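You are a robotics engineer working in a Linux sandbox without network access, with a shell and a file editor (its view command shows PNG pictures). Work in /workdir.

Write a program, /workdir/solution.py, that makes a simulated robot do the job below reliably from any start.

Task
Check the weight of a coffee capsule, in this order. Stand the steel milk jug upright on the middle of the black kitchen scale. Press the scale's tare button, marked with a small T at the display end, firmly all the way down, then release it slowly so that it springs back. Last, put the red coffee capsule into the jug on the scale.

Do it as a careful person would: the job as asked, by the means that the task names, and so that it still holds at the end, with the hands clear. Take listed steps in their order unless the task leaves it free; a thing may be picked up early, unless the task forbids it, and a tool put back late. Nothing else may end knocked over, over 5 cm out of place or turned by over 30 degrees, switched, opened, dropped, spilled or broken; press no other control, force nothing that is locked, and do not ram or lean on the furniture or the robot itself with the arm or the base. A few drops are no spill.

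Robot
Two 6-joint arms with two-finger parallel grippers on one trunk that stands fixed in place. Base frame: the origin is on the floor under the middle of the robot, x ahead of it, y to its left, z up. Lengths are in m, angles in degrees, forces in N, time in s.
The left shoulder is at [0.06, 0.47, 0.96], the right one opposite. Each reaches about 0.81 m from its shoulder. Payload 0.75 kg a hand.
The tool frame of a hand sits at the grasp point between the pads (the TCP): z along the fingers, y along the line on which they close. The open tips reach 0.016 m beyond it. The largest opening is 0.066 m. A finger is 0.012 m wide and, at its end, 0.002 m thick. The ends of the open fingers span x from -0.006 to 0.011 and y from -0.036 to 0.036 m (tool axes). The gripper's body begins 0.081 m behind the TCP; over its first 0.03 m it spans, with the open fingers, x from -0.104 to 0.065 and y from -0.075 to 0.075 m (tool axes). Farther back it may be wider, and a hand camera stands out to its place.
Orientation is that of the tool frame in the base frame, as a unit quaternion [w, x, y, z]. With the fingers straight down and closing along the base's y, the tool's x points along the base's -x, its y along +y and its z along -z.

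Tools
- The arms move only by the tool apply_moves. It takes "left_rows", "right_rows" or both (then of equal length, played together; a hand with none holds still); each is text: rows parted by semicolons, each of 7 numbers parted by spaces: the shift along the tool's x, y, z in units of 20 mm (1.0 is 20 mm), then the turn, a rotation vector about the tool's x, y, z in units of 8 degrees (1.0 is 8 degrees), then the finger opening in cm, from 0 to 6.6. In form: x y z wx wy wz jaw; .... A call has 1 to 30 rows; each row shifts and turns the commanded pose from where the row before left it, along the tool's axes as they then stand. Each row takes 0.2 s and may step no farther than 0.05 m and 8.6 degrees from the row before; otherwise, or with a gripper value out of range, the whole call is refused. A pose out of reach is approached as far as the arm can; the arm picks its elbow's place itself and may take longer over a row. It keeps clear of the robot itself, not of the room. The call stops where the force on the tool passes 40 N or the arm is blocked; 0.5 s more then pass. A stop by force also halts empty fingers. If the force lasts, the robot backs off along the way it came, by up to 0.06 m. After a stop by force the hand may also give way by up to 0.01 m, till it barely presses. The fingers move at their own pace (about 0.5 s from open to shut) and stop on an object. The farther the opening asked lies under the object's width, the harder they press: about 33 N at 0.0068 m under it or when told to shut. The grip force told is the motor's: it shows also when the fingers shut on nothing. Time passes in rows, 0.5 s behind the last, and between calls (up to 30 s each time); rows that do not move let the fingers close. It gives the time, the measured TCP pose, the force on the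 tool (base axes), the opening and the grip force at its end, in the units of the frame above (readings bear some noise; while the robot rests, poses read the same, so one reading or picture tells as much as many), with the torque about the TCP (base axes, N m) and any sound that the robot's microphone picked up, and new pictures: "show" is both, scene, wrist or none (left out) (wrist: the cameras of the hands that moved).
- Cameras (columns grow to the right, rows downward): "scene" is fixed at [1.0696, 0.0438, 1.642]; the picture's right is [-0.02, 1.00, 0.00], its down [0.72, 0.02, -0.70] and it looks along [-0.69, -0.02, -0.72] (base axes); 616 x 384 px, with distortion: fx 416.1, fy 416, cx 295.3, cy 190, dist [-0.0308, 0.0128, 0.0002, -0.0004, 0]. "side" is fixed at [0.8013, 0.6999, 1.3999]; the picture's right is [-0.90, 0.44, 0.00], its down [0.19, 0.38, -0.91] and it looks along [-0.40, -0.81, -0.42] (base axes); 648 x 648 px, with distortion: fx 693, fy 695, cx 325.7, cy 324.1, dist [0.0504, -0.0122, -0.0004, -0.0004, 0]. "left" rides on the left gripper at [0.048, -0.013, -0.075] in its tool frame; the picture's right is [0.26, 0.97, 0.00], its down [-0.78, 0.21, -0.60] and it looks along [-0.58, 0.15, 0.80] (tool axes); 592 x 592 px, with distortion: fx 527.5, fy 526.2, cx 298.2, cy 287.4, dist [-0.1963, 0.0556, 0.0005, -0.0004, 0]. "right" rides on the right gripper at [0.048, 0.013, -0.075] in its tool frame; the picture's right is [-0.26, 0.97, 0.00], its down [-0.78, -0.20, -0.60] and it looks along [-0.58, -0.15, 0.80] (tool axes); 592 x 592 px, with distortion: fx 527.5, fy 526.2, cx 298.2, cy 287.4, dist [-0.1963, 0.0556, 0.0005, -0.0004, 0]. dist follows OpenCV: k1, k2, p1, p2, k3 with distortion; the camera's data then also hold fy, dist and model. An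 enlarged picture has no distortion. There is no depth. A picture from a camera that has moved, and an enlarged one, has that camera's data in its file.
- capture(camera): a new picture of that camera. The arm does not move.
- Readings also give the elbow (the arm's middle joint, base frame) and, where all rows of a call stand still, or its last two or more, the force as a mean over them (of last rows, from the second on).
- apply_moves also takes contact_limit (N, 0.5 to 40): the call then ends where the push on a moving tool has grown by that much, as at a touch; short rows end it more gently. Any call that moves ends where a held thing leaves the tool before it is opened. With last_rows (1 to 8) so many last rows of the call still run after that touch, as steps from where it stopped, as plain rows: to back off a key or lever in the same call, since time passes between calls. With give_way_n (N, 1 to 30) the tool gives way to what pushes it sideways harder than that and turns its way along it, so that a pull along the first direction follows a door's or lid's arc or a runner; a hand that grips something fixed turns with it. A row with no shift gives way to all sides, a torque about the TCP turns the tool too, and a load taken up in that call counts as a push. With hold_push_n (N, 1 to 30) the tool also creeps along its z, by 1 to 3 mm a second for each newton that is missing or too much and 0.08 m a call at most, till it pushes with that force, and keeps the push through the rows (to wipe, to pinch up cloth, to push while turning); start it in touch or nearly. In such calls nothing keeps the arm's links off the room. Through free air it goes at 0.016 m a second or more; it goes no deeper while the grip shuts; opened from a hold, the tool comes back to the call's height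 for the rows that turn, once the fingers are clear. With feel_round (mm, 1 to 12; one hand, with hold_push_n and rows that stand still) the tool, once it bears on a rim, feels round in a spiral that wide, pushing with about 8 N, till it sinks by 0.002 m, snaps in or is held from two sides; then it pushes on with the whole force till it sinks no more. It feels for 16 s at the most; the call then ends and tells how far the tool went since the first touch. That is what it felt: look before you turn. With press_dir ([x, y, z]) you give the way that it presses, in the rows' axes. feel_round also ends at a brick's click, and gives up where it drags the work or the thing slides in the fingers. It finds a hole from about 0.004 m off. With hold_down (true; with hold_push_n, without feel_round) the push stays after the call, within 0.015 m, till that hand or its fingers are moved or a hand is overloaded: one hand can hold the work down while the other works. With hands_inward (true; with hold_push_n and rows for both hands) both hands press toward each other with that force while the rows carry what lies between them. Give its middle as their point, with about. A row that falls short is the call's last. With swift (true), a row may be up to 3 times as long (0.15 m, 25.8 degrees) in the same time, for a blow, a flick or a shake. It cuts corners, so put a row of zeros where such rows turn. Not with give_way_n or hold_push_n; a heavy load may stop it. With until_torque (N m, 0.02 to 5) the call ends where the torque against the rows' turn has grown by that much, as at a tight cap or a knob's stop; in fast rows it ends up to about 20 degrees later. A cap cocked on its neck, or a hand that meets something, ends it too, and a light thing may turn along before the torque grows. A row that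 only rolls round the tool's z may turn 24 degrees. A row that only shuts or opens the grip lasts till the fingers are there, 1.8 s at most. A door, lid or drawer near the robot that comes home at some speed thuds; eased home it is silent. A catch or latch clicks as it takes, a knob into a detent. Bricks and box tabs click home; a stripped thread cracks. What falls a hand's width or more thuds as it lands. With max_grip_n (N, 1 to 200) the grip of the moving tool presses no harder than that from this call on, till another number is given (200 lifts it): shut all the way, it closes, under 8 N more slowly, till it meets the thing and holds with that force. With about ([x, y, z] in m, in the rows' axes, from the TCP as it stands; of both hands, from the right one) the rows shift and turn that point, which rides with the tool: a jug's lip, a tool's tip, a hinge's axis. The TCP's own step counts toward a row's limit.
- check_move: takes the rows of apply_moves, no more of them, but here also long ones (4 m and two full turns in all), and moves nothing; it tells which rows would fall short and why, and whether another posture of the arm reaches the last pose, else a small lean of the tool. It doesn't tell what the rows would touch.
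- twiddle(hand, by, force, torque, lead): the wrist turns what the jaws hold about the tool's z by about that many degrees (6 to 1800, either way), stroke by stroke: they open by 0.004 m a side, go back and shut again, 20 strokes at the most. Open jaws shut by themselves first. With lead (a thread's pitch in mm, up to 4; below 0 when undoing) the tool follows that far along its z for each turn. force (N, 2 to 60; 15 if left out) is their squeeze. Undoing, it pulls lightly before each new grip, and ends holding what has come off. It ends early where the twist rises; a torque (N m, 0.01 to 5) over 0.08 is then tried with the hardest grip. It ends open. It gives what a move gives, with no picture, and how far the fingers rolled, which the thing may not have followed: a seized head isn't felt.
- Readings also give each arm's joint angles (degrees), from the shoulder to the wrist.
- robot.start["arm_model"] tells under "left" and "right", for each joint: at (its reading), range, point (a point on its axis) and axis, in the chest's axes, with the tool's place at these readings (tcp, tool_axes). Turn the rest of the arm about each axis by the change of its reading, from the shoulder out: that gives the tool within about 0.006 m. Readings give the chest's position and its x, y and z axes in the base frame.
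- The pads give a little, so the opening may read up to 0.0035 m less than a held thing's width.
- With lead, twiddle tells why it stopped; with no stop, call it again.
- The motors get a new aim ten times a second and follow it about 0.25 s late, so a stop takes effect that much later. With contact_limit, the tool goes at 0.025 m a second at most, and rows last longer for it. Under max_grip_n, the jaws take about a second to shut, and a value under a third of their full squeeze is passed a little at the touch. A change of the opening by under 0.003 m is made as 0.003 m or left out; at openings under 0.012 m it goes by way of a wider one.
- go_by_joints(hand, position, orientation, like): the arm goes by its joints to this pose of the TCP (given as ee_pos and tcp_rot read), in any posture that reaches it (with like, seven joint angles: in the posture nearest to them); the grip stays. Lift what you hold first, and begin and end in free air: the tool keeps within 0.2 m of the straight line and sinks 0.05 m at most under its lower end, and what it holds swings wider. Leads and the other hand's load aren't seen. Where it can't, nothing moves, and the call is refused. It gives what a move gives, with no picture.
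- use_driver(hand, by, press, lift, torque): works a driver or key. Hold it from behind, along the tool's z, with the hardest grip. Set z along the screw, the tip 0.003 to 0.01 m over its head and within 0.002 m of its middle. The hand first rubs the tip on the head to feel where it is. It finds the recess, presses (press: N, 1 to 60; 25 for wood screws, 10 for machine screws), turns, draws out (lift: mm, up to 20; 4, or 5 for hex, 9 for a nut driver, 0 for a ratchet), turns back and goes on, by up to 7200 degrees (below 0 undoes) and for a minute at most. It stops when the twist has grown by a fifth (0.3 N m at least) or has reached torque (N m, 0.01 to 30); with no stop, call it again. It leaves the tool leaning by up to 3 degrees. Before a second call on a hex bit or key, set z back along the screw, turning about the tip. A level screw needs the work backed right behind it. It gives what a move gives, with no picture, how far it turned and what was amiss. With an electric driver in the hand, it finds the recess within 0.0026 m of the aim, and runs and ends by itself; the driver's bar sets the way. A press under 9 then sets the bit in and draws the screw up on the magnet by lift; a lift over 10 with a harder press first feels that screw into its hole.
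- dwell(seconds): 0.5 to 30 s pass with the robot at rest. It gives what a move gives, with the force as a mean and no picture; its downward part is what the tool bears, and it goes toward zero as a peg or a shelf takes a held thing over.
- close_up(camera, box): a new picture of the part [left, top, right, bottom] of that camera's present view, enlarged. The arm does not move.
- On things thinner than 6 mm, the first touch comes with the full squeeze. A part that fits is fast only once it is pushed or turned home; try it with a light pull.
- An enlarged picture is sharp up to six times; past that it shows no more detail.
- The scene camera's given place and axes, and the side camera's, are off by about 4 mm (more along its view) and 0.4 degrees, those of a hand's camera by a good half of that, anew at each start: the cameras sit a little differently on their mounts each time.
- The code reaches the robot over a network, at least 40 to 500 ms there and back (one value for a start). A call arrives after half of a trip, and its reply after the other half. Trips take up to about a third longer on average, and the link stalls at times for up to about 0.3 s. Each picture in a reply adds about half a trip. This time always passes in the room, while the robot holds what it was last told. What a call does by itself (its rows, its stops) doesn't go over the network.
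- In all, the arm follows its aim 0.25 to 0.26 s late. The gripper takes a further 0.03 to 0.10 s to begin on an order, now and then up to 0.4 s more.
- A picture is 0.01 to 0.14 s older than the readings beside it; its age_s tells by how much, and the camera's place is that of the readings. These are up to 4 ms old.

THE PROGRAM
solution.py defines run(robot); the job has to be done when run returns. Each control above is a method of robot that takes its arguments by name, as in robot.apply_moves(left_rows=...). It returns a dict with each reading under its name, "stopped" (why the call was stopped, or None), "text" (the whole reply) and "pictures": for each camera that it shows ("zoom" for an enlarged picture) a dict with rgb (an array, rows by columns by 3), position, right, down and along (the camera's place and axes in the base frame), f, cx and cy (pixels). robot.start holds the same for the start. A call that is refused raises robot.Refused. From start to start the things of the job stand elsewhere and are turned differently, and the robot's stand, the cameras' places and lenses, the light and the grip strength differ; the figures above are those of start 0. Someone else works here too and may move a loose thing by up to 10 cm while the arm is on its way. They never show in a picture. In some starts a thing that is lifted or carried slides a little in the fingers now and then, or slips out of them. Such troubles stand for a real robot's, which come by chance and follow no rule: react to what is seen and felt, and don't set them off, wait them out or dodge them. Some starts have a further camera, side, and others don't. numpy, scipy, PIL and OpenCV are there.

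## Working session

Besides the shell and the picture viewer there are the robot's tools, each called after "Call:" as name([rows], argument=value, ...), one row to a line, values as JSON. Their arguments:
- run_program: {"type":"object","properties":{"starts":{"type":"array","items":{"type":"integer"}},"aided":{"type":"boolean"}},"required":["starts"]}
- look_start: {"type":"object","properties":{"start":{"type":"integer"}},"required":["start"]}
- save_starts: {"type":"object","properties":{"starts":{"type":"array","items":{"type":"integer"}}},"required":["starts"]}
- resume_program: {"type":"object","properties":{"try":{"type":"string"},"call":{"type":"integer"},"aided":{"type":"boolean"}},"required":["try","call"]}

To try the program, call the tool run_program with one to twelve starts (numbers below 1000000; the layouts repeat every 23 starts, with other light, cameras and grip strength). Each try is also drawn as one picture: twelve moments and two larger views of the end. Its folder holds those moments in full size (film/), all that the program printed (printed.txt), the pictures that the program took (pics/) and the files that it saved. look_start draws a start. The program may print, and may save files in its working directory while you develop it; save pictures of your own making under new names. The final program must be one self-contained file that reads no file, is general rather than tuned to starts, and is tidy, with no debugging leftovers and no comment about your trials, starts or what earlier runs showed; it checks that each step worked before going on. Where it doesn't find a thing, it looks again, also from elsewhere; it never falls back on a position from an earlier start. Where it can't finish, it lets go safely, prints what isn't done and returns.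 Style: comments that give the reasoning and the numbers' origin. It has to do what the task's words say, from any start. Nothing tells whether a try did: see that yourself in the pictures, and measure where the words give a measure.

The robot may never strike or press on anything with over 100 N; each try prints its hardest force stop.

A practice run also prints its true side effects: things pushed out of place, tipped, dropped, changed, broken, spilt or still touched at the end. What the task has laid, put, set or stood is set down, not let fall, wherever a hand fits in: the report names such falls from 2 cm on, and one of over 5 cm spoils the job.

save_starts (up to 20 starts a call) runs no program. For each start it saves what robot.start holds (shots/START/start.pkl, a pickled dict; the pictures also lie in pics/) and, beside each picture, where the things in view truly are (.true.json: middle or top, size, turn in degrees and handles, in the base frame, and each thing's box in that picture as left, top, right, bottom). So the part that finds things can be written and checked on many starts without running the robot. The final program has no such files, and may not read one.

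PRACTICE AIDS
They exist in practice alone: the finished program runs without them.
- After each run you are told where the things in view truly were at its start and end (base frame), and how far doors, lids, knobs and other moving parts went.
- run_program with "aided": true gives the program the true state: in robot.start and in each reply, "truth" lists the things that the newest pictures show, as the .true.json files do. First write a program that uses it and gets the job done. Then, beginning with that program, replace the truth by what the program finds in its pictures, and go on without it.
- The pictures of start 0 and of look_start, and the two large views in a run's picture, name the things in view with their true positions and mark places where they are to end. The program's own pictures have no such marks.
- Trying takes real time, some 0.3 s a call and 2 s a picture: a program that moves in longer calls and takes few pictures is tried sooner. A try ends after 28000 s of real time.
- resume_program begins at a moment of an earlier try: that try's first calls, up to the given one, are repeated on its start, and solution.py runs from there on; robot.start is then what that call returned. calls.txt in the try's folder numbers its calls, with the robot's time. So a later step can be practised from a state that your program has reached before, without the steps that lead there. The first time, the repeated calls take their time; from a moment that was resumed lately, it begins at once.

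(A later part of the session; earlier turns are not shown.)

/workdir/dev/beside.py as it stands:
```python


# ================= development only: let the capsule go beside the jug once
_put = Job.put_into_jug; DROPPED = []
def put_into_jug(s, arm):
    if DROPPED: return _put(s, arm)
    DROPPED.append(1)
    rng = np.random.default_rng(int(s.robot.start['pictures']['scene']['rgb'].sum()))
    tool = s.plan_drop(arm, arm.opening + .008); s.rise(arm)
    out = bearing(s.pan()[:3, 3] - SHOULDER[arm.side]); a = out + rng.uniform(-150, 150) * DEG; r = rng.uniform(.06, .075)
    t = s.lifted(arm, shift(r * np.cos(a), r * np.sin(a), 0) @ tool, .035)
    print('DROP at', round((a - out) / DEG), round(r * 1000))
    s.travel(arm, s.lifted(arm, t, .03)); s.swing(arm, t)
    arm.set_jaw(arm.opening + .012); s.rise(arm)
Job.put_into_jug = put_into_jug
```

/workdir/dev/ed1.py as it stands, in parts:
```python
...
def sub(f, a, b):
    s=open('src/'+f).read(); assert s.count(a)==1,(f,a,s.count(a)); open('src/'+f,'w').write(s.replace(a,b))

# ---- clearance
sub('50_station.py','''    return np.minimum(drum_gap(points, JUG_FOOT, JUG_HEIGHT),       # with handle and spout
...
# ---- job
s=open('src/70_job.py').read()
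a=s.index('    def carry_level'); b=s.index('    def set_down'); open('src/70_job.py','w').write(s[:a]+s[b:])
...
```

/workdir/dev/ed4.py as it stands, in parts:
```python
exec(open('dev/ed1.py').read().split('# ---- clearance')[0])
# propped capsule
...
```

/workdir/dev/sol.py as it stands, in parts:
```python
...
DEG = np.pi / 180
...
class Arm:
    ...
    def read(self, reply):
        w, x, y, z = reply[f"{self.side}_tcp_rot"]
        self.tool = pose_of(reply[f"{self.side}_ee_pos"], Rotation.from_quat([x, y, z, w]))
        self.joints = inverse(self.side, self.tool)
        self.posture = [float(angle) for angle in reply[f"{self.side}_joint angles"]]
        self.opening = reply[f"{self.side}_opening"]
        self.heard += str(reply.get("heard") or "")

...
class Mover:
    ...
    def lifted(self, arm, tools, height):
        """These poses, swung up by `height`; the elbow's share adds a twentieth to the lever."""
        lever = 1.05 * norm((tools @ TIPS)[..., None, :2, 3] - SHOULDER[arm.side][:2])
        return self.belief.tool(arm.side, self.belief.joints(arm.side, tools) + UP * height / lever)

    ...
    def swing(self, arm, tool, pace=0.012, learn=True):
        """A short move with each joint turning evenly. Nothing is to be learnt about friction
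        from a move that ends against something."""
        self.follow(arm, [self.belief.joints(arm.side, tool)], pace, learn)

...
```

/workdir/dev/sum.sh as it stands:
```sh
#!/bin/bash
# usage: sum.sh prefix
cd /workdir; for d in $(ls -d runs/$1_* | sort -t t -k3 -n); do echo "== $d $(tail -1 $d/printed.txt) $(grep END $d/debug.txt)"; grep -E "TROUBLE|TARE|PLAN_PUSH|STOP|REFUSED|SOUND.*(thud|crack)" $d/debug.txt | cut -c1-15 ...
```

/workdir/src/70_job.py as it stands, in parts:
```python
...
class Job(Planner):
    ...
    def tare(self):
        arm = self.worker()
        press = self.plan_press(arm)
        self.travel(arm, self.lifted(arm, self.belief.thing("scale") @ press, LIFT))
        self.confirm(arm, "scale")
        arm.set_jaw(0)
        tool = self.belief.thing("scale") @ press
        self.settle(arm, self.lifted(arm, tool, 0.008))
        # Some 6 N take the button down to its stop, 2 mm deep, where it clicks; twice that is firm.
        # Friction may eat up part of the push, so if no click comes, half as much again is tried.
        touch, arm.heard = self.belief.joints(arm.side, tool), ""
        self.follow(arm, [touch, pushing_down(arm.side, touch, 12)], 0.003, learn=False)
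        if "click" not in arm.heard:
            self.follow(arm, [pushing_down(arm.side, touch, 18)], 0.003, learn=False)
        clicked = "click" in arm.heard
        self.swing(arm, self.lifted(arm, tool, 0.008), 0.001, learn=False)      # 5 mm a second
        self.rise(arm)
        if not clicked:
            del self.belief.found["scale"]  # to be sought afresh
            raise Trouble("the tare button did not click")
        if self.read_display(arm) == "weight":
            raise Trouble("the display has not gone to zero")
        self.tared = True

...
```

```bash
cd /workdir && cut -c1-190 runs/036_start237/debug.txt | tail -42
```

```text
  #13 t210 left to [528.  58. 978.] miss [ 0.1 -1.3  1.9] bend 46 open 65.7 F [-18.0, 16.5, -5.1]
 #14 SEE left scale None 1.00/0.2 0.40/0.4 0.82/0.1 ..5 max 1.00/0.2  chg [0. 0. 0.] err [1.3 6.2 0. ]  table 899.4
 #15 SEE scene scale there 0.88/0.7  chg [-0.4  0.4 -0. ] err [ 0.9  6.5 -0. ]  table 899.9
  #17 t214 left to [526.  59. 930.] miss [-1.   1.4  0.1] bend 48 open 0.0 F [3.8, -3.1, 4.6]
  SOUND 18 click
  #18 t218 left to [520.  64. 894.] miss [ 6.5 -5.  27.5] bend 48 open 0.0 F [-3.5, 4.5, 12.4]
  #21 t232 left to [526.  59. 930.] miss [-0.6  2.8 -6.1] bend 48 open 0.0 F [4.9, -4.5, -4.8]
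  #22 t234 left to [ 523.   64. 1063.] miss [ 2.5 -0.6 -3.6] bend 46 open 0.0 F [-2.0, 0.9, -8.7]
  #23 t236 left to [ 469.  143. 1019.] miss [ 2.   1.9 -2. ] bend 36 open 0.0 F [-22.1, 17.7, -10.7]
 #25 SEE left scale there 0.78/0.7 0.72/0.7 0.41/0.7 ..9 max 0.78/0.7  chg [ 0.7 -1.   0. ] err [2.  5.1 0. ]  table 899.2
READ_DISPLAY #25 zero
  #26 t240 left to [ 467.  148. 1055.] miss [ 0.9  0.6 -0.5] bend 36 open 66.0 F [-2.6, 1.7, -9.9]
  #27 t244 left to [ 302.  467. 1150.] miss [-1.2 -1.7  3.5] bend 77 open 66.0 F [12.1, -1.4, 9.4]
PLAN #29 capsule c4.5 left lean50 bend80 roll-91 gap 1 -> jug
  #30 t248 left to [ 551.  154. 1071.] miss [ 2.6  3.2 -3.9] bend 43 open 66.0 F [-19.7, 12.6, -10.9]
 #31 SEE left jug there 0.86/1.0  chg [-0.2 -0.1  0. ] err [ 1.5  4.8 -0.2] (0.963, 0) table 899.1
  #32 t252 left to [445. 114. 988.] miss [-0.2  0.3 -0.3] bend 43 open 66.0 F [4.5, -2.8, 6.1]
 #33 SEE left capsule there 0.89/1.0  chg [ 1.7 -3.  -0.1] err [  1.8   2.9 178.9] (0.923, 58) table 898.8
PLAN #33 capsule c2.1 left lean16 bend50 roll-45 gap 6 -> jug
  #34 t254 left to [469.  92. 968.] miss [-0.4  0.1 -0.8] bend 47 open 66.0 F [3.9, -4.2, 7.4]
 #35 SEE left capsule there 0.68/1.0  chg [ 0.   0.1 -0.4] err [  1.8   3.  178.5] (0.923, 58) table 898.9
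  #37 t258 left to [482.  91. 920.] miss [1.9 2.2 0.7] bend 49 open 45.9 F [3.3, -4.4, 7.0]
  #38 t258 left to [482.  91. 920.] miss [-0.7 -0.5 -1. ] bend 49 open 45.9 F [-17.6, 19.2, -4.8]
GRASP #39 capsule opening 25.7
  #40 t263 left to [484.  86. 975.] miss [-0.4 -0.9 -2.5] bend 48 open 25.7 F [1.7, -1.3, -6.4]
PLAN_DROP #40 lean45 bend44 roll1
  #41 t264 left to [ 480.   89. 1057.] miss [-1.4  1.2 -0.4] bend 47 open 25.7 F [-1.0, 1.4, -6.8]
  #42 t268 left to [ 632.  118. 1067.] miss [ 1.1  2.5 -1.6] bend 43 open 25.7 F [-18.8, 11.6, -5.9]
  #43 t269 left to [ 634.  117. 1041.] miss [-0.4 -1.2  1.3] bend 43 open 25.7 F [5.4, -1.8, 8.0]
 #44 SEE left jug there 0.95/0.4  chg [-0.1  0.5 -0. ] err [ 1.9  5.2 -0.3] (0.963, 0) table 898.8
  #45 t271 left to [ 635.  116. 1006.] miss [ 0.   1.2 -3.3] bend 44 open 25.7 F [-11.1, 6.4, -1.0]
  #46 t272 left to [ 635.  116. 1006.] miss [-0.6 -1.3 -0.4] bend 44 open 25.7 F [-3.7, 2.2, -9.2]
  #48 t274 left to [ 630.  116. 1070.] miss [ 1.3 -0.2 -1.5] bend 43 open 34.0 F [3.8, -2.0, -5.4]
  #49 t275 left to [ 631.  115. 1068.] miss [ 0.7 -0.6  2. ] bend 43 open 34.0 F [15.2, -8.3, 0.6]
  #50 t279 left to [ 469.  143. 1020.] miss [-0.9 -0.8  0.9] bend 36 open 34.0 F [1.4, -1.0, 5.9]
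 #52 SEE left scale there 0.83/0.7 0.83/0.7 0.47/0.7 ..9 max 0.83/0.7  chg [ 0. -0.  0.] err [2.6 4.9 0.1]  table 899.1
READ_DISPLAY #52 weight
  #53 t283 left to [ 551.  155. 1071.] miss [-1.2  1.5  0.5] bend 44 open 66.0 F [21.6, -15.2, 9.6]
 #54 SEE left jug there 0.92/1.0  chg [-0.1 -0.1 -0. ] err [ 1.7  5.2 -0.3] (0.963, 0) table 899.1
 #54 SEE left capsule None   chg [0. 0. 0.] err [-150.   -31.8  178.6] (0.936, 107) table 899.1
  #55 t287 left to [ 301.  467. 1150.] miss [ 0.2 -2.4  3.4] bend 77 open 66.0 F [10.6, -1.5, 9.6]
END clock 287.1 calls 60
```

View /workdir/runs/036_start237/film.png

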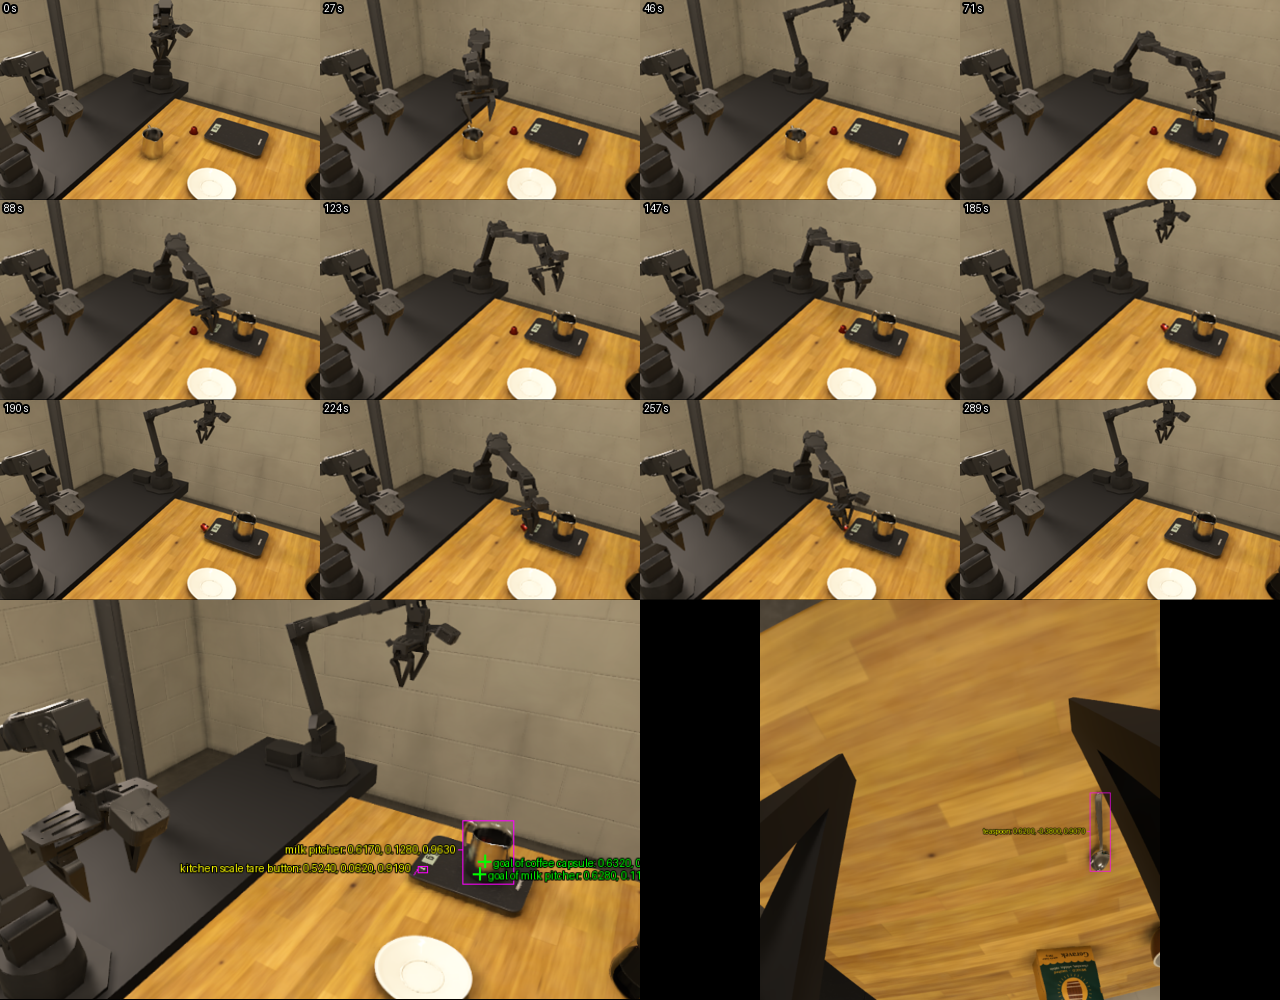

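```bash
cd /workdir && python3 - <<'EOF'
exec(open('dev/ed1.py').read().split('# ---- clearance')[0])
sub('70_job.py','''self.swing(arm, self.lifted(arm, tool, 0.008), 0.001, learn=False)      # 5 mm a second''','''self.swing(arm, self.lifted(arm, tool, 0.015), 0.001, learn=False)      # 5 mm a second''')
s=open('dev/beside.py').read()
s=s.replace("a = out + rng.uniform(-150, 150) * DEG","a = out + rng.choice([-1, 1]) * rng.uniform(75, 170) * DEG")
open('dev/beside.py','w').write(s)
EOF
dev/build.sh dev/dbg.py dev/beside.py
```

```text
(no output)
```

Call:
run_program(starts=[238,244,245,246,247,248,249,250], aided=true)

```text
start 238: the program ran to its end; ended at 267 s after 170 calls; force stops 0; side effects: none; picture: runs/037_start238/film.png
truly, at the start (base frame, m): milk pitcher middle [0.427, -0.088, 0.945], turned 69.0 degrees; kitchen scale pan top [0.685, 0.18, 0.918], turned -90.0 degrees; kitchen scale tare button middle [0.581, 0.125, 0.919], slid to -0.0 (shut 0.0, open 0.002); coffee capsule middle [0.656, 0.035, 0.913], turned -68.0 degrees
truly, at the end (base frame, m): milk pitcher middle [0.455, 0.217, 0.945], turned 116.0 degrees; kitchen scale pan top [0.685, 0.18, 0.918], turned -90.0 degrees; kitchen scale tare button middle [0.581, 0.125, 0.919], slid to -0.0 (shut 0.0, open 0.002); coffee capsule middle [0.688, 0.06, 0.914], turned 53.0 degrees
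truly, parts that move: kitchen scale tare button slides from 0 (shut) to 2 (open) mm: -0 at the start, -0 to 2 on the way, -0 at the end
Trouble: the capsule has been moved.
DROP at -75 75
Trouble: the hand's camera does not find the capsule where it was thought to be.
Trouble: neither hand has a safe way to move the capsule.
Trouble: neither hand has a safe way to move the capsule.
Trouble: neither hand has a safe way to move the capsule.
Trouble: neither hand has a safe way to move the capsule.
Trouble: neither hand has a safe way to move the capsule.
Trouble: neither hand has a safe way to move the capsule.
Not done: the jug is not on the middle of the scale; the scale is not tared; the capsule is not in the jug.

start 244: the program ran to its end; ended at 521 s after 276 calls; force stops 1, the hardest at 40 N; side effects: capsule on the floor; picture: runs/037_start244/film.png
truly, at the start (base frame, m): milk pitcher middle [0.428, -0.113, 0.945], turned -17.0 degrees; kitchen scale pan top [0.628, 0.084, 0.918], turned -90.0 degrees; kitchen scale tare button middle [0.524, 0.029, 0.919], slid to -0.0 (shut 0.0, open 0.002); coffee capsule middle [0.627, -0.051, 0.913], turned -116.0 degrees; saucer middle [0.62, -0.216, 0.91], turned -90.0 degrees
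truly, at the end (base frame, m): milk pitcher middle [0.645, 0.097, 0.963], turned 13.0 degrees; kitchen scale pan top [0.628, 0.084, 0.918], turned -90.0 degrees; kitchen scale tare button middle [0.524, 0.029, 0.919], slid to -0.0 (shut 0.0, open 0.002); coffee capsule middle [0.768, -0.651, 0.013], turned -95.0 degrees; teaspoon middle [0.62, -0.48, 0.907], turned -6.0 degrees
truly, parts that move: kitchen scale tare button slides from 0 (shut) to 2 (open) mm: -0 at the start, -0 to 2 on the way, -0 at the end
Trouble: the left arm stopped in row 24 (left hand): the force on the tool passed its limit at 40 N (the readings are from after the stop); the commanded pose is now the measured one.
DROP at 135 74
Trouble: the capsule is nowhere to be seen.
Trouble: the capsule is nowhere to be seen.
Trouble: the capsule is nowhere to be seen.
Trouble: the capsule is nowhere to be seen.
Trouble: the capsule is nowhere to be seen.
Trouble: the capsule is nowhere to be seen.
Not done: the capsule is not in the jug.

start 245: the program ran to its end; ended at 326 s after 204 calls; force stops 0; side effects: none; picture: runs/037_start245/film.png
truly, at the start (base frame, m): milk pitcher middle [0.521, -0.041, 0.945], turned 91.0 degrees; kitchen scale pan top [0.694, 0.18, 0.918], turned -90.0 degrees; kitchen scale tare button middle [0.59, 0.125, 0.919], slid to -0.0 (shut 0.0, open 0.002); coffee capsule middle [0.617, 0.025, 0.913], turned 54.0 degrees
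truly, at the end (base frame, m): milk pitcher middle [0.688, 0.196, 0.963], turned 106.0 degrees; kitchen scale pan top [0.694, 0.18, 0.918], turned -90.0 degrees; kitchen scale tare button middle [0.59, 0.125, 0.919], slid to -0.0 (shut 0.0, open 0.002); coffee capsule middle [0.683, 0.186, 0.935], turned 51.0 degrees
truly, parts that move: kitchen scale tare button slides from 0 (shut) to 2 (open) mm: -0 at the start, -0 to 2 on the way, -0 at the end
DROP at 90 65
Trouble: the left arm stopped in row 14 (left hand): the held thing left the tool; the commanded pose is now the measured one.
Done.

start 246: the program ran to its end; ended at 208 s after 112 calls; force stops 0; side effects: none; picture: runs/037_start246/film.png
truly, at the start (base frame, m): milk pitcher middle [0.371, -0.087, 0.945], turned -143.0 degrees; kitchen scale pan top [0.547, 0.13, 0.918], turned -90.0 degrees; kitchen scale tare button middle [0.443, 0.075, 0.919], slid to -0.0 (shut 0.0, open 0.002); coffee capsule middle [0.347, 0.033, 0.913], turned 88.0 degrees; kitchen scale middle [0.529, 0.13, 0.909], turned -90.0 degrees; saucer middle [0.539, -0.17, 0.91], turned -90.0 degrees
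truly, at the end (base frame, m): milk pitcher middle [0.549, 0.116, 0.963], turned -79.0 degrees; kitchen scale pan top [0.547, 0.13, 0.918], turned -90.0 degrees; kitchen scale tare button middle [0.443, 0.075, 0.919], slid to -0.0 (shut 0.0, open 0.002); coffee capsule middle [0.553, 0.135, 0.935], turned -174.0 degrees
truly, parts that move: kitchen scale tare button slides from 0 (shut) to 2 (open) mm: -0 at the start, -0 to 2 on the way, -0 at the end
DROP at 167 64
Done.

start 247: the program ran to its end; ended at 248 s after 142 calls; force stops 0; side effects: none; picture: runs/037_start247/film.png
truly, at the start (base frame, m): milk pitcher middle [0.363, -0.203, 0.945], turned -118.0 degrees; kitchen scale pan top [0.564, 0.13, 0.918], turned -90.0 degrees; kitchen scale tare button middle [0.46, 0.075, 0.919], slid to -0.0 (shut 0.0, open 0.002); coffee capsule middle [0.387, -0.017, 0.913], turned -46.0 degrees; saucer middle [0.556, -0.17, 0.91], turned -90.0 degrees
truly, at the end (base frame, m): milk pitcher middle [0.569, 0.118, 0.963], turned -73.0 degrees; kitchen scale pan top [0.564, 0.13, 0.918], turned -90.0 degrees; kitchen scale tare button middle [0.46, 0.075, 0.919], slid to -0.0 (shut 0.0, open 0.002); coffee capsule middle [0.579, 0.128, 0.936], turned 75.0 degrees
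truly, parts that move: kitchen scale tare button slides from 0 (shut) to 2 (open) mm: -0 at the start, -0 to 2 on the way, -0 at the end
Trouble: the right arm stopped in row 6 (right hand): the held thing left the tool; the commanded pose is now the measured one.
DROP at 88 67
Done.

start 248: the program ran to its end; ended at 200 s after 110 calls; force stops 0; side effects: none; picture: runs/037_start248/film.png
truly, at the start (base frame, m): milk pitcher middle [0.329, -0.097, 0.945], turned -93.0 degrees; kitchen scale pan top [0.472, 0.18, 0.918], turned -90.0 degrees; kitchen scale tare button middle [0.368, 0.125, 0.919], slid to -0.0 (shut 0.0, open 0.002); coffee capsule middle [0.392, 0.057, 0.913], turned -122.0 degrees; saucer middle [0.464, -0.12, 0.91], turned -90.0 degrees; kitchen scale middle [0.454, 0.18, 0.909], turned -90.0 degrees
truly, at the end (base frame, m): milk pitcher middle [0.478, 0.167, 0.963], turned -77.0 degrees; kitchen scale pan top [0.472, 0.18, 0.918], turned -90.0 degrees; kitchen scale tare button middle [0.368, 0.125, 0.919], slid to -0.0 (shut 0.0, open 0.002); coffee capsule middle [0.479, 0.183, 0.935], turned -166.0 degrees; kitchen scale middle [0.454, 0.18, 0.909], turned -90.0 degrees
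truly, parts that move: kitchen scale tare button slides from 0 (shut) to 2 (open) mm: -0 at the start, -0 to 2 on the way, -0 at the end
DROP at -153 60
Done.

start 249: the program ran to its end; ended at 188 s after 101 calls; force stops 0; side effects: none; picture: runs/037_start249/film.png
truly, at the start (base frame, m): milk pitcher middle [0.382, 0.063, 0.945], turned 136.0 degrees; kitchen scale pan top [0.504, 0.334, 0.918], turned -45.0 degrees; kitchen scale tare button middle [0.47, 0.222, 0.919], slid to -0.0 (shut 0.0, open 0.002); coffee capsule middle [0.613, 0.213, 0.913], turned 85.0 degrees; kitchen scale middle [0.491, 0.322, 0.909], turned -45.0 degrees
truly, at the end (base frame, m): milk pitcher middle [0.491, 0.348, 0.963], turned 135.0 degrees; kitchen scale pan top [0.504, 0.334, 0.918], turned -45.0 degrees; kitchen scale tare button middle [0.47, 0.222, 0.919], slid to -0.0 (shut 0.0, open 0.002); coffee capsule middle [0.504, 0.335, 0.935], turned 100.0 degrees; kitchen scale middle [0.491, 0.322, 0.909], turned -45.0 degrees
truly, parts that move: kitchen scale tare button slides from 0 (shut) to 2 (open) mm: -0 at the start, -0 to 2 on the way, -0 at the end
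DROP at 162 68
Done.

start 250: the program ran to its end; ended at 188 s after 121 calls; force stops 0; side effects: none; picture: runs/037_start250/film.png
truly, at the start (base frame, m): milk pitcher middle [0.348, 0.144, 0.945], turned 79.0 degrees; kitchen scale pan top [0.572, 0.23, 0.918], turned -90.0 degrees; kitchen scale tare button middle [0.468, 0.175, 0.919], slid to -0.0 (shut 0.0, open 0.002); coffee capsule middle [0.469, 0.058, 0.913], turned -158.0 degrees; kitchen scale middle [0.554, 0.23, 0.909], turned -90.0 degrees
truly, at the end (base frame, m): milk pitcher middle [0.574, 0.248, 0.963], turned 104.0 degrees; kitchen scale pan top [0.572, 0.23, 0.918], turned -90.0 degrees; kitchen scale tare button middle [0.468, 0.175, 0.919], slid to -0.0 (shut 0.0, open 0.002); coffee capsule middle [0.568, 0.223, 0.936], turned -153.0 degrees; kitchen scale middle [0.554, 0.23, 0.909], turned -90.0 degrees
truly, parts that move: kitchen scale tare button slides from 0 (shut) to 2 (open) mm: -0 at the start, -0 to 2 on the way, -0 at the end
DROP at 84 63
Done.
```

```bash
cd /workdir && dev/sum.sh 037 | cut -c1-170; grep -B7 -A6 "STOP" runs/037_start244/debug.txt | cut -c1-180 | head -50; grep -E "PLAN |CLEAR|GRASP|SEE.*capsule" runs/037_start238/debug.txt | cut -c1-170 | sed -n 12,50p
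```

```text
== runs/037_start238 Not done: the jug is not on the middle of the scale; the scale is not tared; the capsule is not in the jug. END clock 267.2 calls 171
TARE off [-1.1 -5.2] true [ 1.3 -5.5]
TROUBLE the capsule has been moved
  SOUND 74 thud
TROUBLE the hand's camera does not find the capsule where it was thought to be
TROUBLE neither hand has a safe way to move the capsule
TROUBLE neither hand has a safe way to move the capsule
TROUBLE neither hand has a safe way to move the capsule
TROUBLE neither hand has a safe way to move the capsule
TROUBLE neither hand has a safe way to move the capsule
TROUBLE neither hand has a safe way to move the capsule
== runs/037_start244 Not done: the capsule is not in the jug. END clock 521.1 calls 277
TARE off [-0.3  8.2] true [-0.1  9.1]
  STOP 42 stopped in row 24 (left hand): the force on the tool passed its limit at 40 N (the readings are from after the stop); the commanded pose is 
TROUBLE the left arm stopped in row 24 (left hand): the force on the tool passed its limit at 40 N (the readings are from after the stop); the command
TARE off [-0.5  8.3] true [-0.1  9.1]
  SOUND 104 thud
  SOUND 105 thud, thud
TROUBLE the capsule is nowhere to be seen
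TROUBLE the capsule is nowhere to be seen
TROUBLE the capsule is nowhere to be seen
TROUBLE the capsule is nowhere to be seen
TROUBLE the capsule is nowhere to be seen
TROUBLE the capsule is nowhere to be seen
== runs/037_start245 Done. END clock 325.0 calls 205
TARE off [ 0.  -2.7] true [ 0.5 -1.3]
  STOP 133 stopped in row 14 (left hand): the held thing left the tool; the commanded pose is now the measured one
TROUBLE the left arm stopped in row 14 (left hand): the held thing left the tool; the commanded pose is now the measured one
PLAN_PUSH #143 True off [-60.5 -16.1] alpha -89
TARE off [-0.7 -0.4] true [-1.2 -0.8]
== runs/037_start246 Done. END clock 205.3 calls 113
TARE off [-1.6  2.3] true [-1.3  3.2]
== runs/037_start247 Done. END clock 245.9 calls 143
  STOP 19 stopped in row 6 (right hand): the held thing left the tool; the commanded pose is now the measured one
TROUBLE the right arm stopped in row 6 (right hand): the held thing left the tool; the commanded pose is now the measured one
TARE off [0.2 3.8] true [-0.1  4.7]
  SOUND 99 thud
== runs/037_start248 Done. END clock 198.4 calls 111
TARE off [2.6 2. ] true [2.1 4.1]
  SOUND 63 thud
== runs/037_start249 Done. END clock 186.2 calls 102
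TARE off [-1.3  1.3] true [-0.6  1.6]
== runs/037_start250 Done. END clock 185.9 calls 122
TARE off [4.9 1.1] true [6.5 1.1]
  SOUND 65 thud
 #35 SEE left scale None 1.00/0.2 0.82/0.1 0.10/0.5 ..6 max 1.00/0.2  chg [0. 0. 0.] err [-2.6 -6.5 -0.3]  table 898.9
 #36 SEE scene scale there 0.77/0.7 0.78/0.7 0.40/0.9 ..10 max 0.78/0.7  chg [0.1 0.2 0. ] err [-2.5 -6.3 -0.3]  table 898.6
  SOUND 38 click
  #38 t67 left to [528.  26. 929.] miss [ 2.5 -2.2 -7.2] bend 47 open 0.0 F [-19.2, 19.2, -2.5]
  #39 t68 left to [528.  26. 929.] miss [ 2.2 -2.8 -8.2] bend 46 open 0.0 F [-14.6, 15.4, -2.5]
  #40 t70 left to [528.  26. 929.] miss [ 1.4 -2.8 -5.8] bend 45 open 0.0 F [-19.9, 19.1, -4.4]
  #41 t71 left to [528.  26. 929.] miss [ 1.5 -2.  -6.1] bend 45 open 0.0 F [-10.9, 10.6, -4.8]
  STOP 42 stopped in row 24 (left hand): the force on the tool passed its limit at 40 N (the readings are from after the stop); the commanded pose is now the measured one
  SOUND 42 click
  #43 t78 left to [523.  32. 890.] miss [ 7.2 -7.6 30.6] bend 45 open 0.0 F [-2.2, 2.4, -3.3]
TROUBLE the left arm stopped in row 24 (left hand): the force on the tool passed its limit at 40 N (the readings are from after the stop); the commanded pose is now the measured on
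  #44 t80 left to [ 528.   27. 1066.] miss [ 4.8 -4.7  8. ] bend 39 open 0.0 F [1.9, -2.7, -6.0]
  #45 t82 left to [ 549.  134. 1068.] miss [-2.8  1.1  5.2] bend 33 open 0.0 F [-3.5, 1.9, -10.2]
 #47 SEE left jug there 0.78/1.0  chg [ 0.2 -0.1 -0.1] err [-2.7 -7.7 -0.9] (0.963, 0) table 899.3
 #66 SEE left capsule there 0.76/1.0  chg [ 0.5 -0.3  0.8] err [ 2.   1.7 -9. ] (0.913, 0) table 900.5
GRASP #69 capsule opening 25.8
 #82 SEE scene capsule None 0.22/1.0  chg [0. 0. 0.] err [-29.9 -23.4  -8.9] (0.914, 107) table 900.5
 #85 SEE left capsule None   chg [0. 0. 0.] err [-29.9 -23.4  -8.9] (0.914, 107) table 900.5
 #87 SEE left capsule None   chg [0. 0. 0.] err [-29.9 -23.4  -8.9] (0.914, 107) table 900.5
 #89 SEE left capsule None 0.21/1.0 0.12/1.0 0.10/1.0  chg [0. 0. 0.] err [-29.9 -23.4  -8.9] (0.914, 107) table 900.5
 #91 SEE left capsule None   chg [0. 0. 0.] err [-29.9 -23.4  -8.9] (0.914, 107) table 900.5
 #93 SEE left capsule None   chg [0. 0. 0.] err [-29.9 -23.4  -8.9] (0.914, 107) table 900.5
 #96 SEE right capsule moved 0.37/1.0 0.13/1.0 0.40/1.0 ..28 max 0.91/1.0 lying z0 tilt0 chg [ 32.3  11.2 -79.8] err [  2.4 -12.2 -88.7] (0.914, 107) table 900.1
PLAN #99 none
 #109 SEE left capsule None   chg [0. 0. 0.] err [  2.4 -12.2 -88.7] (0.914, 107) table 900.1
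 #111 SEE left capsule None   chg [0. 0. 0.] err [  2.4 -12.2 -88.7] (0.914, 107) table 900.1
 #113 SEE left capsule moved 0.33/1.0 0.13/1.0 0.10/1.0 ..29 max 0.96/1.0 lying z0 tilt0 chg [ 9.1 11.7 -2.2] err [ 11.5  -0.5 -90.9] (0.914, 107) table 900.1
PLAN #113 none
PLAN #116 jug c6.8 left lean45 bend30 roll30 gap 68 -> [470.  205.  900.1] yaw 135
PLAN #118 jug c6.4 left lean45 bend30 roll30 gap 68 -> [470.  205.  900.1] yaw 135
GRASP #125 jug opening 5.6
CLEAR_SCALE #131 
PLAN #135 none
 #138 SEE left capsule there 0.69/1.0  chg [-3.1  1.3  0.3] err [  8.1   0.3 -90.6] (0.914, 107) table 900.4
PLAN #138 none
PLAN #142 none
 #144 SEE left capsule there 0.71/1.0  chg [-0.4  0.2 -0.1] err [  7.6   0.5 -90.8] (0.914, 107) table 900.3
PLAN #144 none
PLAN #148 none
 #150 SEE left capsule there 0.69/1.0  chg [-0.3  0.1 -0.1] err [  7.4   0.6 -90.9] (0.914, 107) table 900.3
PLAN #150 none
PLAN #154 none
 #156 SEE left capsule there 0.69/1.0  chg [-0.1  0.1 -0.1] err [  7.3   0.7 -91. ] (0.914, 107) table 900.3
PLAN #156 none
PLAN #160 none
 #162 SEE left capsule there 0.69/1.0  chg [-0.1  0.1 -0.1] err [  7.2   0.7 -91. ] (0.914, 107) table 900.3
PLAN #162 none
PLAN #166 none
 #168 SEE left capsule there 0.69/1.0  chg [-0.1  0.1 -0.1] err [  7.1   0.8 -91.1] (0.914, 107) table 900.2
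PLAN #168 none
```

View /workdir/runs/037_start244/film.png

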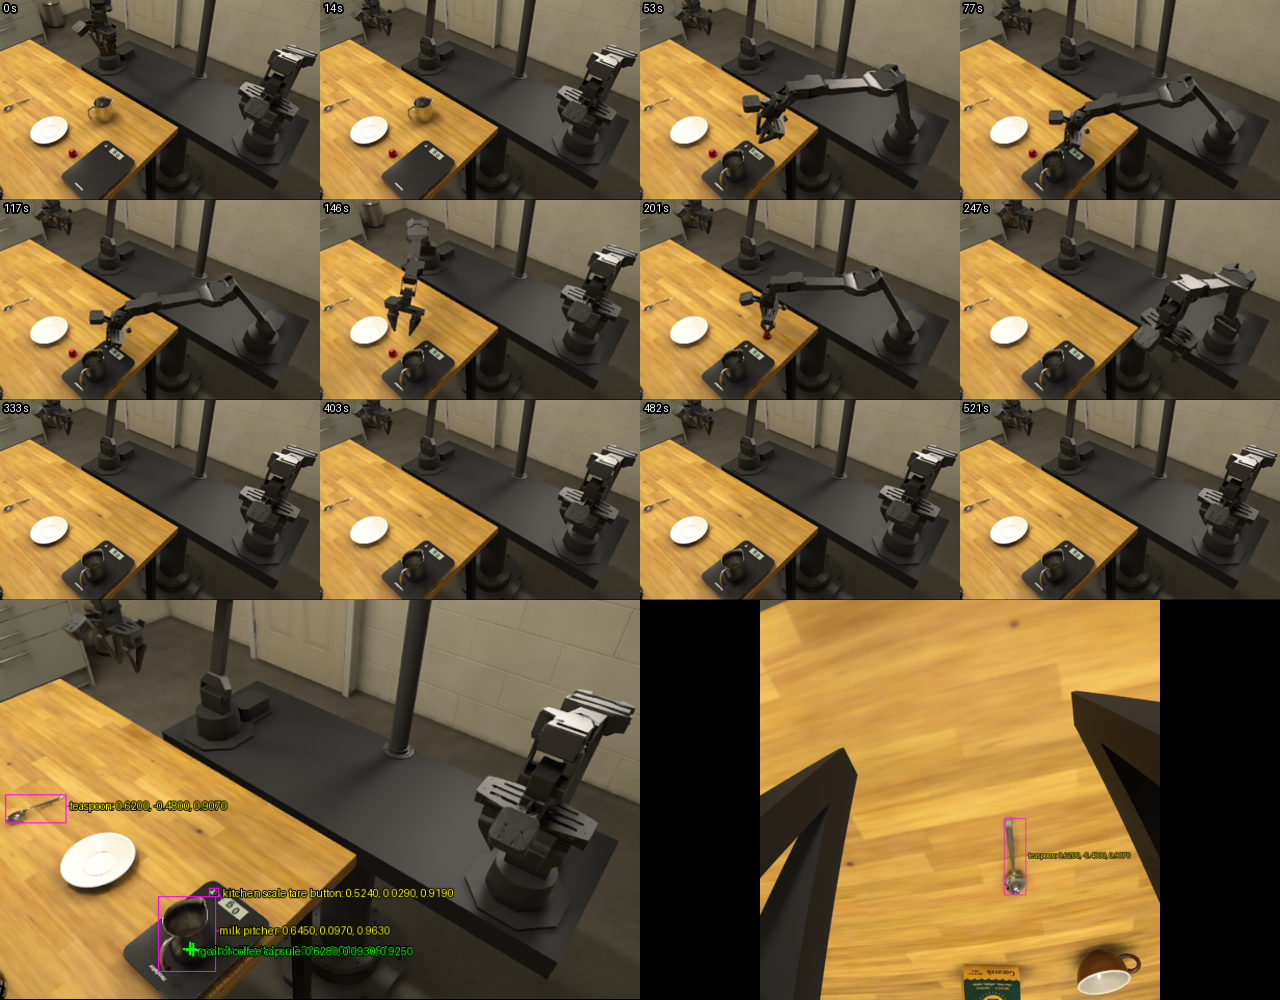

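```bash
cd /workdir && sed -n '14,40p' runs/037_start244/debug.txt | cut -c1-170; for d in runs/037_* runs/031_* runs/030_*; do echo "$d: $(grep -B3 -A2 'click' $d/debug.txt | grep miss | sed -e 's/.*miss//' -e 's/open.*F//' | tr -s ' ' | tr '\n' '|' | cut -c1-230)"; done
```

```text
  #18 t30 left to [439. -86. 975.] miss [-0.7 -0.6  2.9] bend 45 open 36.0 F [-12.8, 23.2, -2.8]
  #19 t32 left to [439. -86. 975.] miss [ 0.8 -0.3 -1.2] bend 46 open 36.0 F [2.4, -3.9, 5.0]
GRASP #20 jug opening 7.2
  #21 t36 left to [ 437.  -85. 1029.] miss [ 1.7 -1.  -4.2] bend 45 open 6.6 F [11.2, -20.8, -1.2]
PLAN_CARRY #21 n16 aside -32..0 capsule gap 29 bend 28
  #22 t40 left to [ 647.  117. 1029.] miss [-3.   2.2 -1.9] bend 39 open 6.5 F [-24.3, 16.7, -9.8]
  #23 t42 left to [ 643.  113. 1007.] miss [ 1.9 -1.8  6.2] bend 39 open 3.9 F [4.6, -1.8, 5.5]
  #24 t44 left to [644. 113. 987.] miss [1.6 2.4 8.6] bend 40 open 3.9 F [13.6, -9.5, 12.3]
 #25 SEE scene scale there 0.57/0.4 0.39/0.3 0.25/0.7 ..9 max 0.57/0.4  chg [0.  0.2 0. ] err [-2.9 -4.8 -0.3]  table 898.0
  #27 t50 left to [ 612.  128. 1031.] miss [-4.   3.7 -3.1] bend 56 open 35.9 F [19.8, -14.6, 1.5]
  #28 t51 left to [ 605.  134. 1064.] miss [-4.6  2.4 -0.8] bend 61 open 35.9 F [18.7, -13.8, 5.4]
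  #29 t54 left to [ 549.  128. 1068.] miss [-6.1  3.8 -9.4] bend 47 open 35.9 F [-19.6, 14.2, -10.2]
 #31 SEE left jug there 0.74/1.0  chg [-0.7  5.6 12.4] err [-3.2 -8.4 -0.9] (0.963, 0) table 898.5
  #32 t58 left to [ 452.  170. 1089.] miss [-6.9  1.3 -7.1] bend 55 open 65.9 F [15.9, -12.7, 8.0]
 #33 SEE left scale there 0.87/0.8  chg [ 0.8  0.  -0. ] err [-2.6 -6.5 -0.3]  table 898.9
TARE off [-0.3  8.2] true [-0.1  9.1]
PLAN_PRESS #33 lean30 bend44 roll-2
  #34 t62 left to [530.  25. 977.] miss [ 2.6  1.2 -3.1] bend 48 open 65.9 F [-17.1, 17.8, -4.6]
 #35 SEE left scale None 1.00/0.2 0.82/0.1 0.10/0.5 ..6 max 1.00/0.2  chg [0. 0. 0.] err [-2.6 -6.5 -0.3]  table 898.9
 #36 SEE scene scale there 0.77/0.7 0.78/0.7 0.40/0.9 ..10 max 0.78/0.7  chg [0.1 0.2 0. ] err [-2.5 -6.3 -0.3]  table 898.6
  SOUND 38 click
  #38 t67 left to [528.  26. 929.] miss [ 2.5 -2.2 -7.2] bend 47 open 0.0 F [-19.2, 19.2, -2.5]
  #39 t68 left to [528.  26. 929.] miss [ 2.2 -2.8 -8.2] bend 46 open 0.0 F [-14.6, 15.4, -2.5]
  #40 t70 left to [528.  26. 929.] miss [ 1.4 -2.8 -5.8] bend 45 open 0.0 F [-19.9, 19.1, -4.4]
  #41 t71 left to [528.  26. 929.] miss [ 1.5 -2.  -6.1] bend 45 open 0.0 F [-10.9, 10.6, -4.8]
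  STOP 42 stopped in row 24 (left hand): the force on the tool passed its limit at 40 N (the readings are from after the stop); the commanded pose is now the measured one
  SOUND 42 click
runs/037_start238:  [-0.4 0.9 0.1] bend 49 [-10.7, 5.0, 1.0]| [ 8. -3.1 27. ] bend 49 [-0.9, 2.8, 12.8]| [-3. 2.4 -5.6] bend 50 [17.0, -9.4, -1.9]|
runs/037_start244:  [ 2.6 1.2 -3.1] bend 48 [-17.1, 17.8, -4.6]| [ 2.5 -2.2 -7.2] bend 47 [-19.2, 19.2, -2.5]| [ 2.2 -2.8 -8.2] bend 46 [-14.6, 15.4, -2.5]| [ 1.4 -2.8 -5.8] bend 45 [-19.9, 19.1, -4.4]| [ 1.5 -2. -6.1] bend 45 [-10.9, 10.6, -4.8]| [
runs/037_start245:  [-0. -0.3 -0.7] bend 50 [4.3, -2.6, 8.0]| [ 6.4 -2.7 28.6] bend 49 [11.1, -8.0, 22.2]| [-0.7 1. -4.8] bend 50 [6.8, -4.2, -5.3]| [ 0.6 -1.8 1.1] bend 48 [-20.7, 14.0, -2.8]| [ 1.7 -0.3 -1.6] bend 48 [24.7, -16.5, 1.6]| [ 6.2 -2.8
runs/037_start246:  [ 0.9 -1.3 1.5] bend 48 [-14.5, 16.9, -4.0]| [ 0.6 -0.7 0.1] bend 48 [18.6, -21.4, 3.5]| [ 3.8 -3.2 20.5] bend 49 [-7.1, 9.0, 10.5]| [-0.1 0.6 1.5] bend 49 [7.4, -8.6, -3.0]|
runs/037_start247:  [-1.4 -0.3 1.5] bend 51 [3.3, -1.3, 6.0]| [-1. 0.7 0.2] bend 51 [-16.1, 14.3, -4.6]| [ 5. -4.5 21.2] bend 51 [-4.4, 3.9, 12.5]| [-2. -0.8 -4.5] bend 52 [-1.4, 2.1, -8.0]|
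runs/037_start248:  [-1.7 0.2 -2. ] bend 79 [-10.5, 14.6, -3.1]| [-0.1 0.1 -0.9] bend 78 [-5.7, 6.8, -6.1]| [ 3.9 -3.4 15.1] bend 78 [3.0, 1.1, 15.1]| [ 1.1 -4.4 3.1] bend 77 [4.2, -5.7, -4.9]|
runs/037_start249:  [-0.4 -3.1 0.7] bend 76 [2.1, -1.1, 5.5]| [-1. -0.6 0.7] bend 78 [1.9, -3.6, 6.6]| [ 5. -2. 15.1] bend 77 [-1.5, 1.8, 15.5]| [ 0.8 1.5 -3.6] bend 78 [9.3, -5.4, -3.3]|
runs/037_start250:  [-2.4 -0.1 -1.8] bend 68 [-1.0, 1.4, 3.0]| [0.1 0.9 0.1] bend 68 [-13.9, 10.8, -2.8]| [ 5.1 -3.3 17.2] bend 68 [-5.3, 2.8, 11.9]| [-1.8 -0. -0.3] bend 68 [6.3, -4.8, -6.2]|
runs/031_start219:  [0.7 1.1 2.3] bend 42 [-10.3, 5.8, 1.3]| [-0. -0.2 0.2] bend 42 [-15.3, 8.6, -1.3]| [ 6.3 -2.8 28. ] bend 41 [-11.6, 6.6, 11.5]| [-1.6 0.4 -4.8] bend 43 [1.6, 0.9, -8.0]|
runs/031_start225:  [1.7 0.1 1.8] bend 78 [-5.6, 7.2, 0.3]| [-0.8 1.9 -2.4] bend 79 [1.5, -2.1, 5.8]| [ 2. -1.3 1.2] bend 78 [1.4, -2.3, -4.2]| [ 2.5 -2.2 14.5] bend 79 [-2.4, 5.3, 14.8]| [ 0.6 -2.5 1. ] bend 78 [5.8, -7.9, -4.2]|
runs/031_start228:  [0.8 1.1 1.4] bend 45 [-10.2, 9.6, 1.6]| [ 0.8 0.9 -1.1] bend 44 [-20.3, 19.8, -4.7]| [ 5.1 -6.2 28.1] bend 45 [5.1, -3.7, 17.7]| [-0.6 -2.7 1.6] bend 44 [3.3, -3.2, -6.4]|
runs/031_start231:  [-0.3 -0.2 -3. ] bend 45 [-11.3, 10.5, 0.2]| [-0.2 -0.5 0.1] bend 45 [-4.1, 4.5, -8.1]| [ 5.9 -6.1 30.6] bend 45 [-0.9, 0.8, 14.9]| [-2. -0.2 -4.3] bend 45 [-1.1, 2.0, -8.3]|
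runs/031_start232:  [-0.4 0.5 -0.6] bend 48 [-16.9, 17.7, -2.6]| [ 5.8 -5.3 33.1] bend 48 [-6.7, 8.4, 11.5]| [-1.4 2.1 -0.2] bend 48 [-2.3, 0.7, -9.3]|
runs/031_start233:  [ 1.1 0. -0.3] bend 51 [-8.6, 8.7, -1.0]| [ 4.4 -4.2 25. ] bend 50 [0.5, -1.0, 15.6]| [ 0.8 0.5 -0.1] bend 51 [9.0, -10.1, -4.0]|
runs/031_start234:  [-0.4 -1.3 4.5] bend 63 [-12.7, 7.7, -0.9]| [-0. -1.6 0.7] bend 63 [-15.9, 9.5, -3.0]| [ 4.5 -2.7 17.8] bend 63 [-9.3, 4.6, 10.9]| [ 0.7 0.7 -5. ] bend 63 [17.8, -11.3, 0.6]|
runs/031_start235:  [-1.1 -0.7 1.1] bend 46 [-20.7, 16.3, -7.4]| [2. 0.3 0.2] bend 46 [-22.3, 16.5, -6.0]| [ 3.3 -2. 20.7] bend 46 [-8.6, 7.3, 11.8]| [ 4.3 -3.7 1.7] bend 43 [17.6, -12.7, 0.2]|
runs/030_start218:  [0.1 1. 1.3] bend 50 [4.6, -4.5, 7.6]| [ 0.3 -0.2 -0.8] bend 51 [-3.6, 4.6, 2.1]| [ 1.9 -3.9 22.1] bend 52 [3.1, -5.6, 17.8]| [ 0.4 0.8 -0.4] bend 51 [1.0, -2.8, -6.9]| [-0.4 1.4 2.6] bend 51 [-9.6, 12.3, -0.1]| [ 1.2 -1.8 1. ] b
runs/030_start219:  [-0.2 1.3 -2.1] bend 41 [-7.2, 5.0, 0.6]| [ 0.9 -0.2 -1.9] bend 40 [-0.6, 0.9, -6.3]| [ 6.6 -3.4 27.4] bend 41 [3.3, -1.4, 17.4]| [-3. 3.8 -3.3] bend 41 [1.5, -1.1, -7.2]|
runs/030_start220:  [0.5 2.8 4.2] bend 54 [3.7, -3.1, 7.6]| [ 1.4 -1.1 0.7] bend 54 [-20.3, 14.6, -5.4]| [ 3.3 -1.5 19.3] bend 54 [-2.5, 3.2, 16.3]| [ 2.9 -2.4 0.6] bend 54 [14.3, -8.6, -0.9]|
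runs/030_start221:  [ 1.5 -1.1 4.4] bend 44 [1.5, -0.8, 5.6]| [-0. -0.2 1.8] bend 44 [-9.4, 6.7, 0.3]| [ 5.5 -3.4 29.4] bend 43 [3.8, -5.1, 20.0]| [ 0.3 1.6 -4.9] bend 43 [-0.8, 1.4, -7.8]|
runs/030_start222:  [-0.9 -1.5 1. ] bend 49 [-23.1, 14.8, -4.4]| [ 0.9 0.2 -0.4] bend 49 [5.0, -4.8, 7.4]| [ 5.6 -5.1 28. ] bend 49 [15.9, -9.2, 23.4]| [ 1.7 1.9 -2.4] bend 49 [6.7, -5.8, -6.2]|
runs/030_start223:  [-0.3 0.5 0.3] bend 49 [2.7, -1.2, 6.1]| [-1.3 0.1 -0.1] bend 49 [-18.3, 19.0, -5.3]| [ 3. -3.4 20.1] bend 49 [10.8, -9.9, 23.0]| [-1.8 1. -4.9] bend 50 [13.5, -14.9, -0.8]|
runs/030_start224:  [-0.4 -1.3 -3.5] bend 50 [2.9, -2.5, 4.7]| [-1.5 0.7 0.8] bend 51 [-16.5, 15.1, -4.2]| [ 5.4 -5. 21.3] bend 51 [6.0, -4.1, 14.0]| [1.2 0. 0.4] bend 49 [0.2, -0.6, -7.4]|
runs/030_start225:  [-0.5 -1.4 2.1] bend 78 [-10.3, 13.7, -3.6]| [-0.8 0.3 -0.8] bend 79 [3.7, -5.3, 4.9]| [ 3.8 -2.9 14.7] bend 79 [1.3, -4.0, 20.0]| [-1.6 0.1 -3.8] bend 79 [9.4, -9.8, -3.0]| [-1.5 1.5 -0.1] bend 78 [-1.3, 1.2, 3.2]| [ 1.8 -0.5 1.
runs/030_start226:  [-1.4 -0.3 -1.3] bend 77 [3.8, -1.4, 7.3]| [ 1.1 -1.5 0.6] bend 77 [-14.4, 11.2, -4.2]| [ 4. -2.3 15.9] bend 77 [-3.8, 2.8, 12.4]| [-0.3 -0.3 3.3] bend 78 [15.0, -12.2, 0.9]| [ 1.7 2.2 -0.7] bend 77 [0.0, 0.6, 4.5]| [0.4 0.3 0.5]
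runs/030_start227:  [-0.5 1.2 1.8] bend 68 [-14.6, 9.8, -3.0]| [ 1. -0. 1.] bend 67 [-13.0, 10.9, -1.9]| [ 5. -3.6 16.4] bend 68 [-3.4, 2.9, 13.2]| [-0.8 -0.1 -1.2] bend 68 [12.4, -6.8, -2.1]|
runs/030_start228:  [-0.1 0.9 0.5] bend 45 [-4.3, 4.1, 3.3]| [ 5. -4.8 27.9] bend 45 [6.3, -5.9, 20.5]| [ 2.4 -1.3 -2.9] bend 43 [3.5, -1.6, -8.0]| [0.2 3.4 0.4] bend 43 [-7.4, 6.1, 0.3]| [ 0.2 0.1 -1.1] bend 44 [-6.9, 6.9, 2.0]| [ 5.1 -5. 28. ] ben
runs/030_start229:  [ 1.3 2.2 -0.6] bend 50 [3.0, -3.4, 6.5]| [-0.8 -0.1 0.7] bend 51 [-12.5, 19.4, -3.6]| [ 4.7 -3.8 21. ] bend 50 [12.0, -17.0, 24.2]| [-0.9 2.2 -7.1] bend 50 [2.9, -1.9, -6.0]|
```

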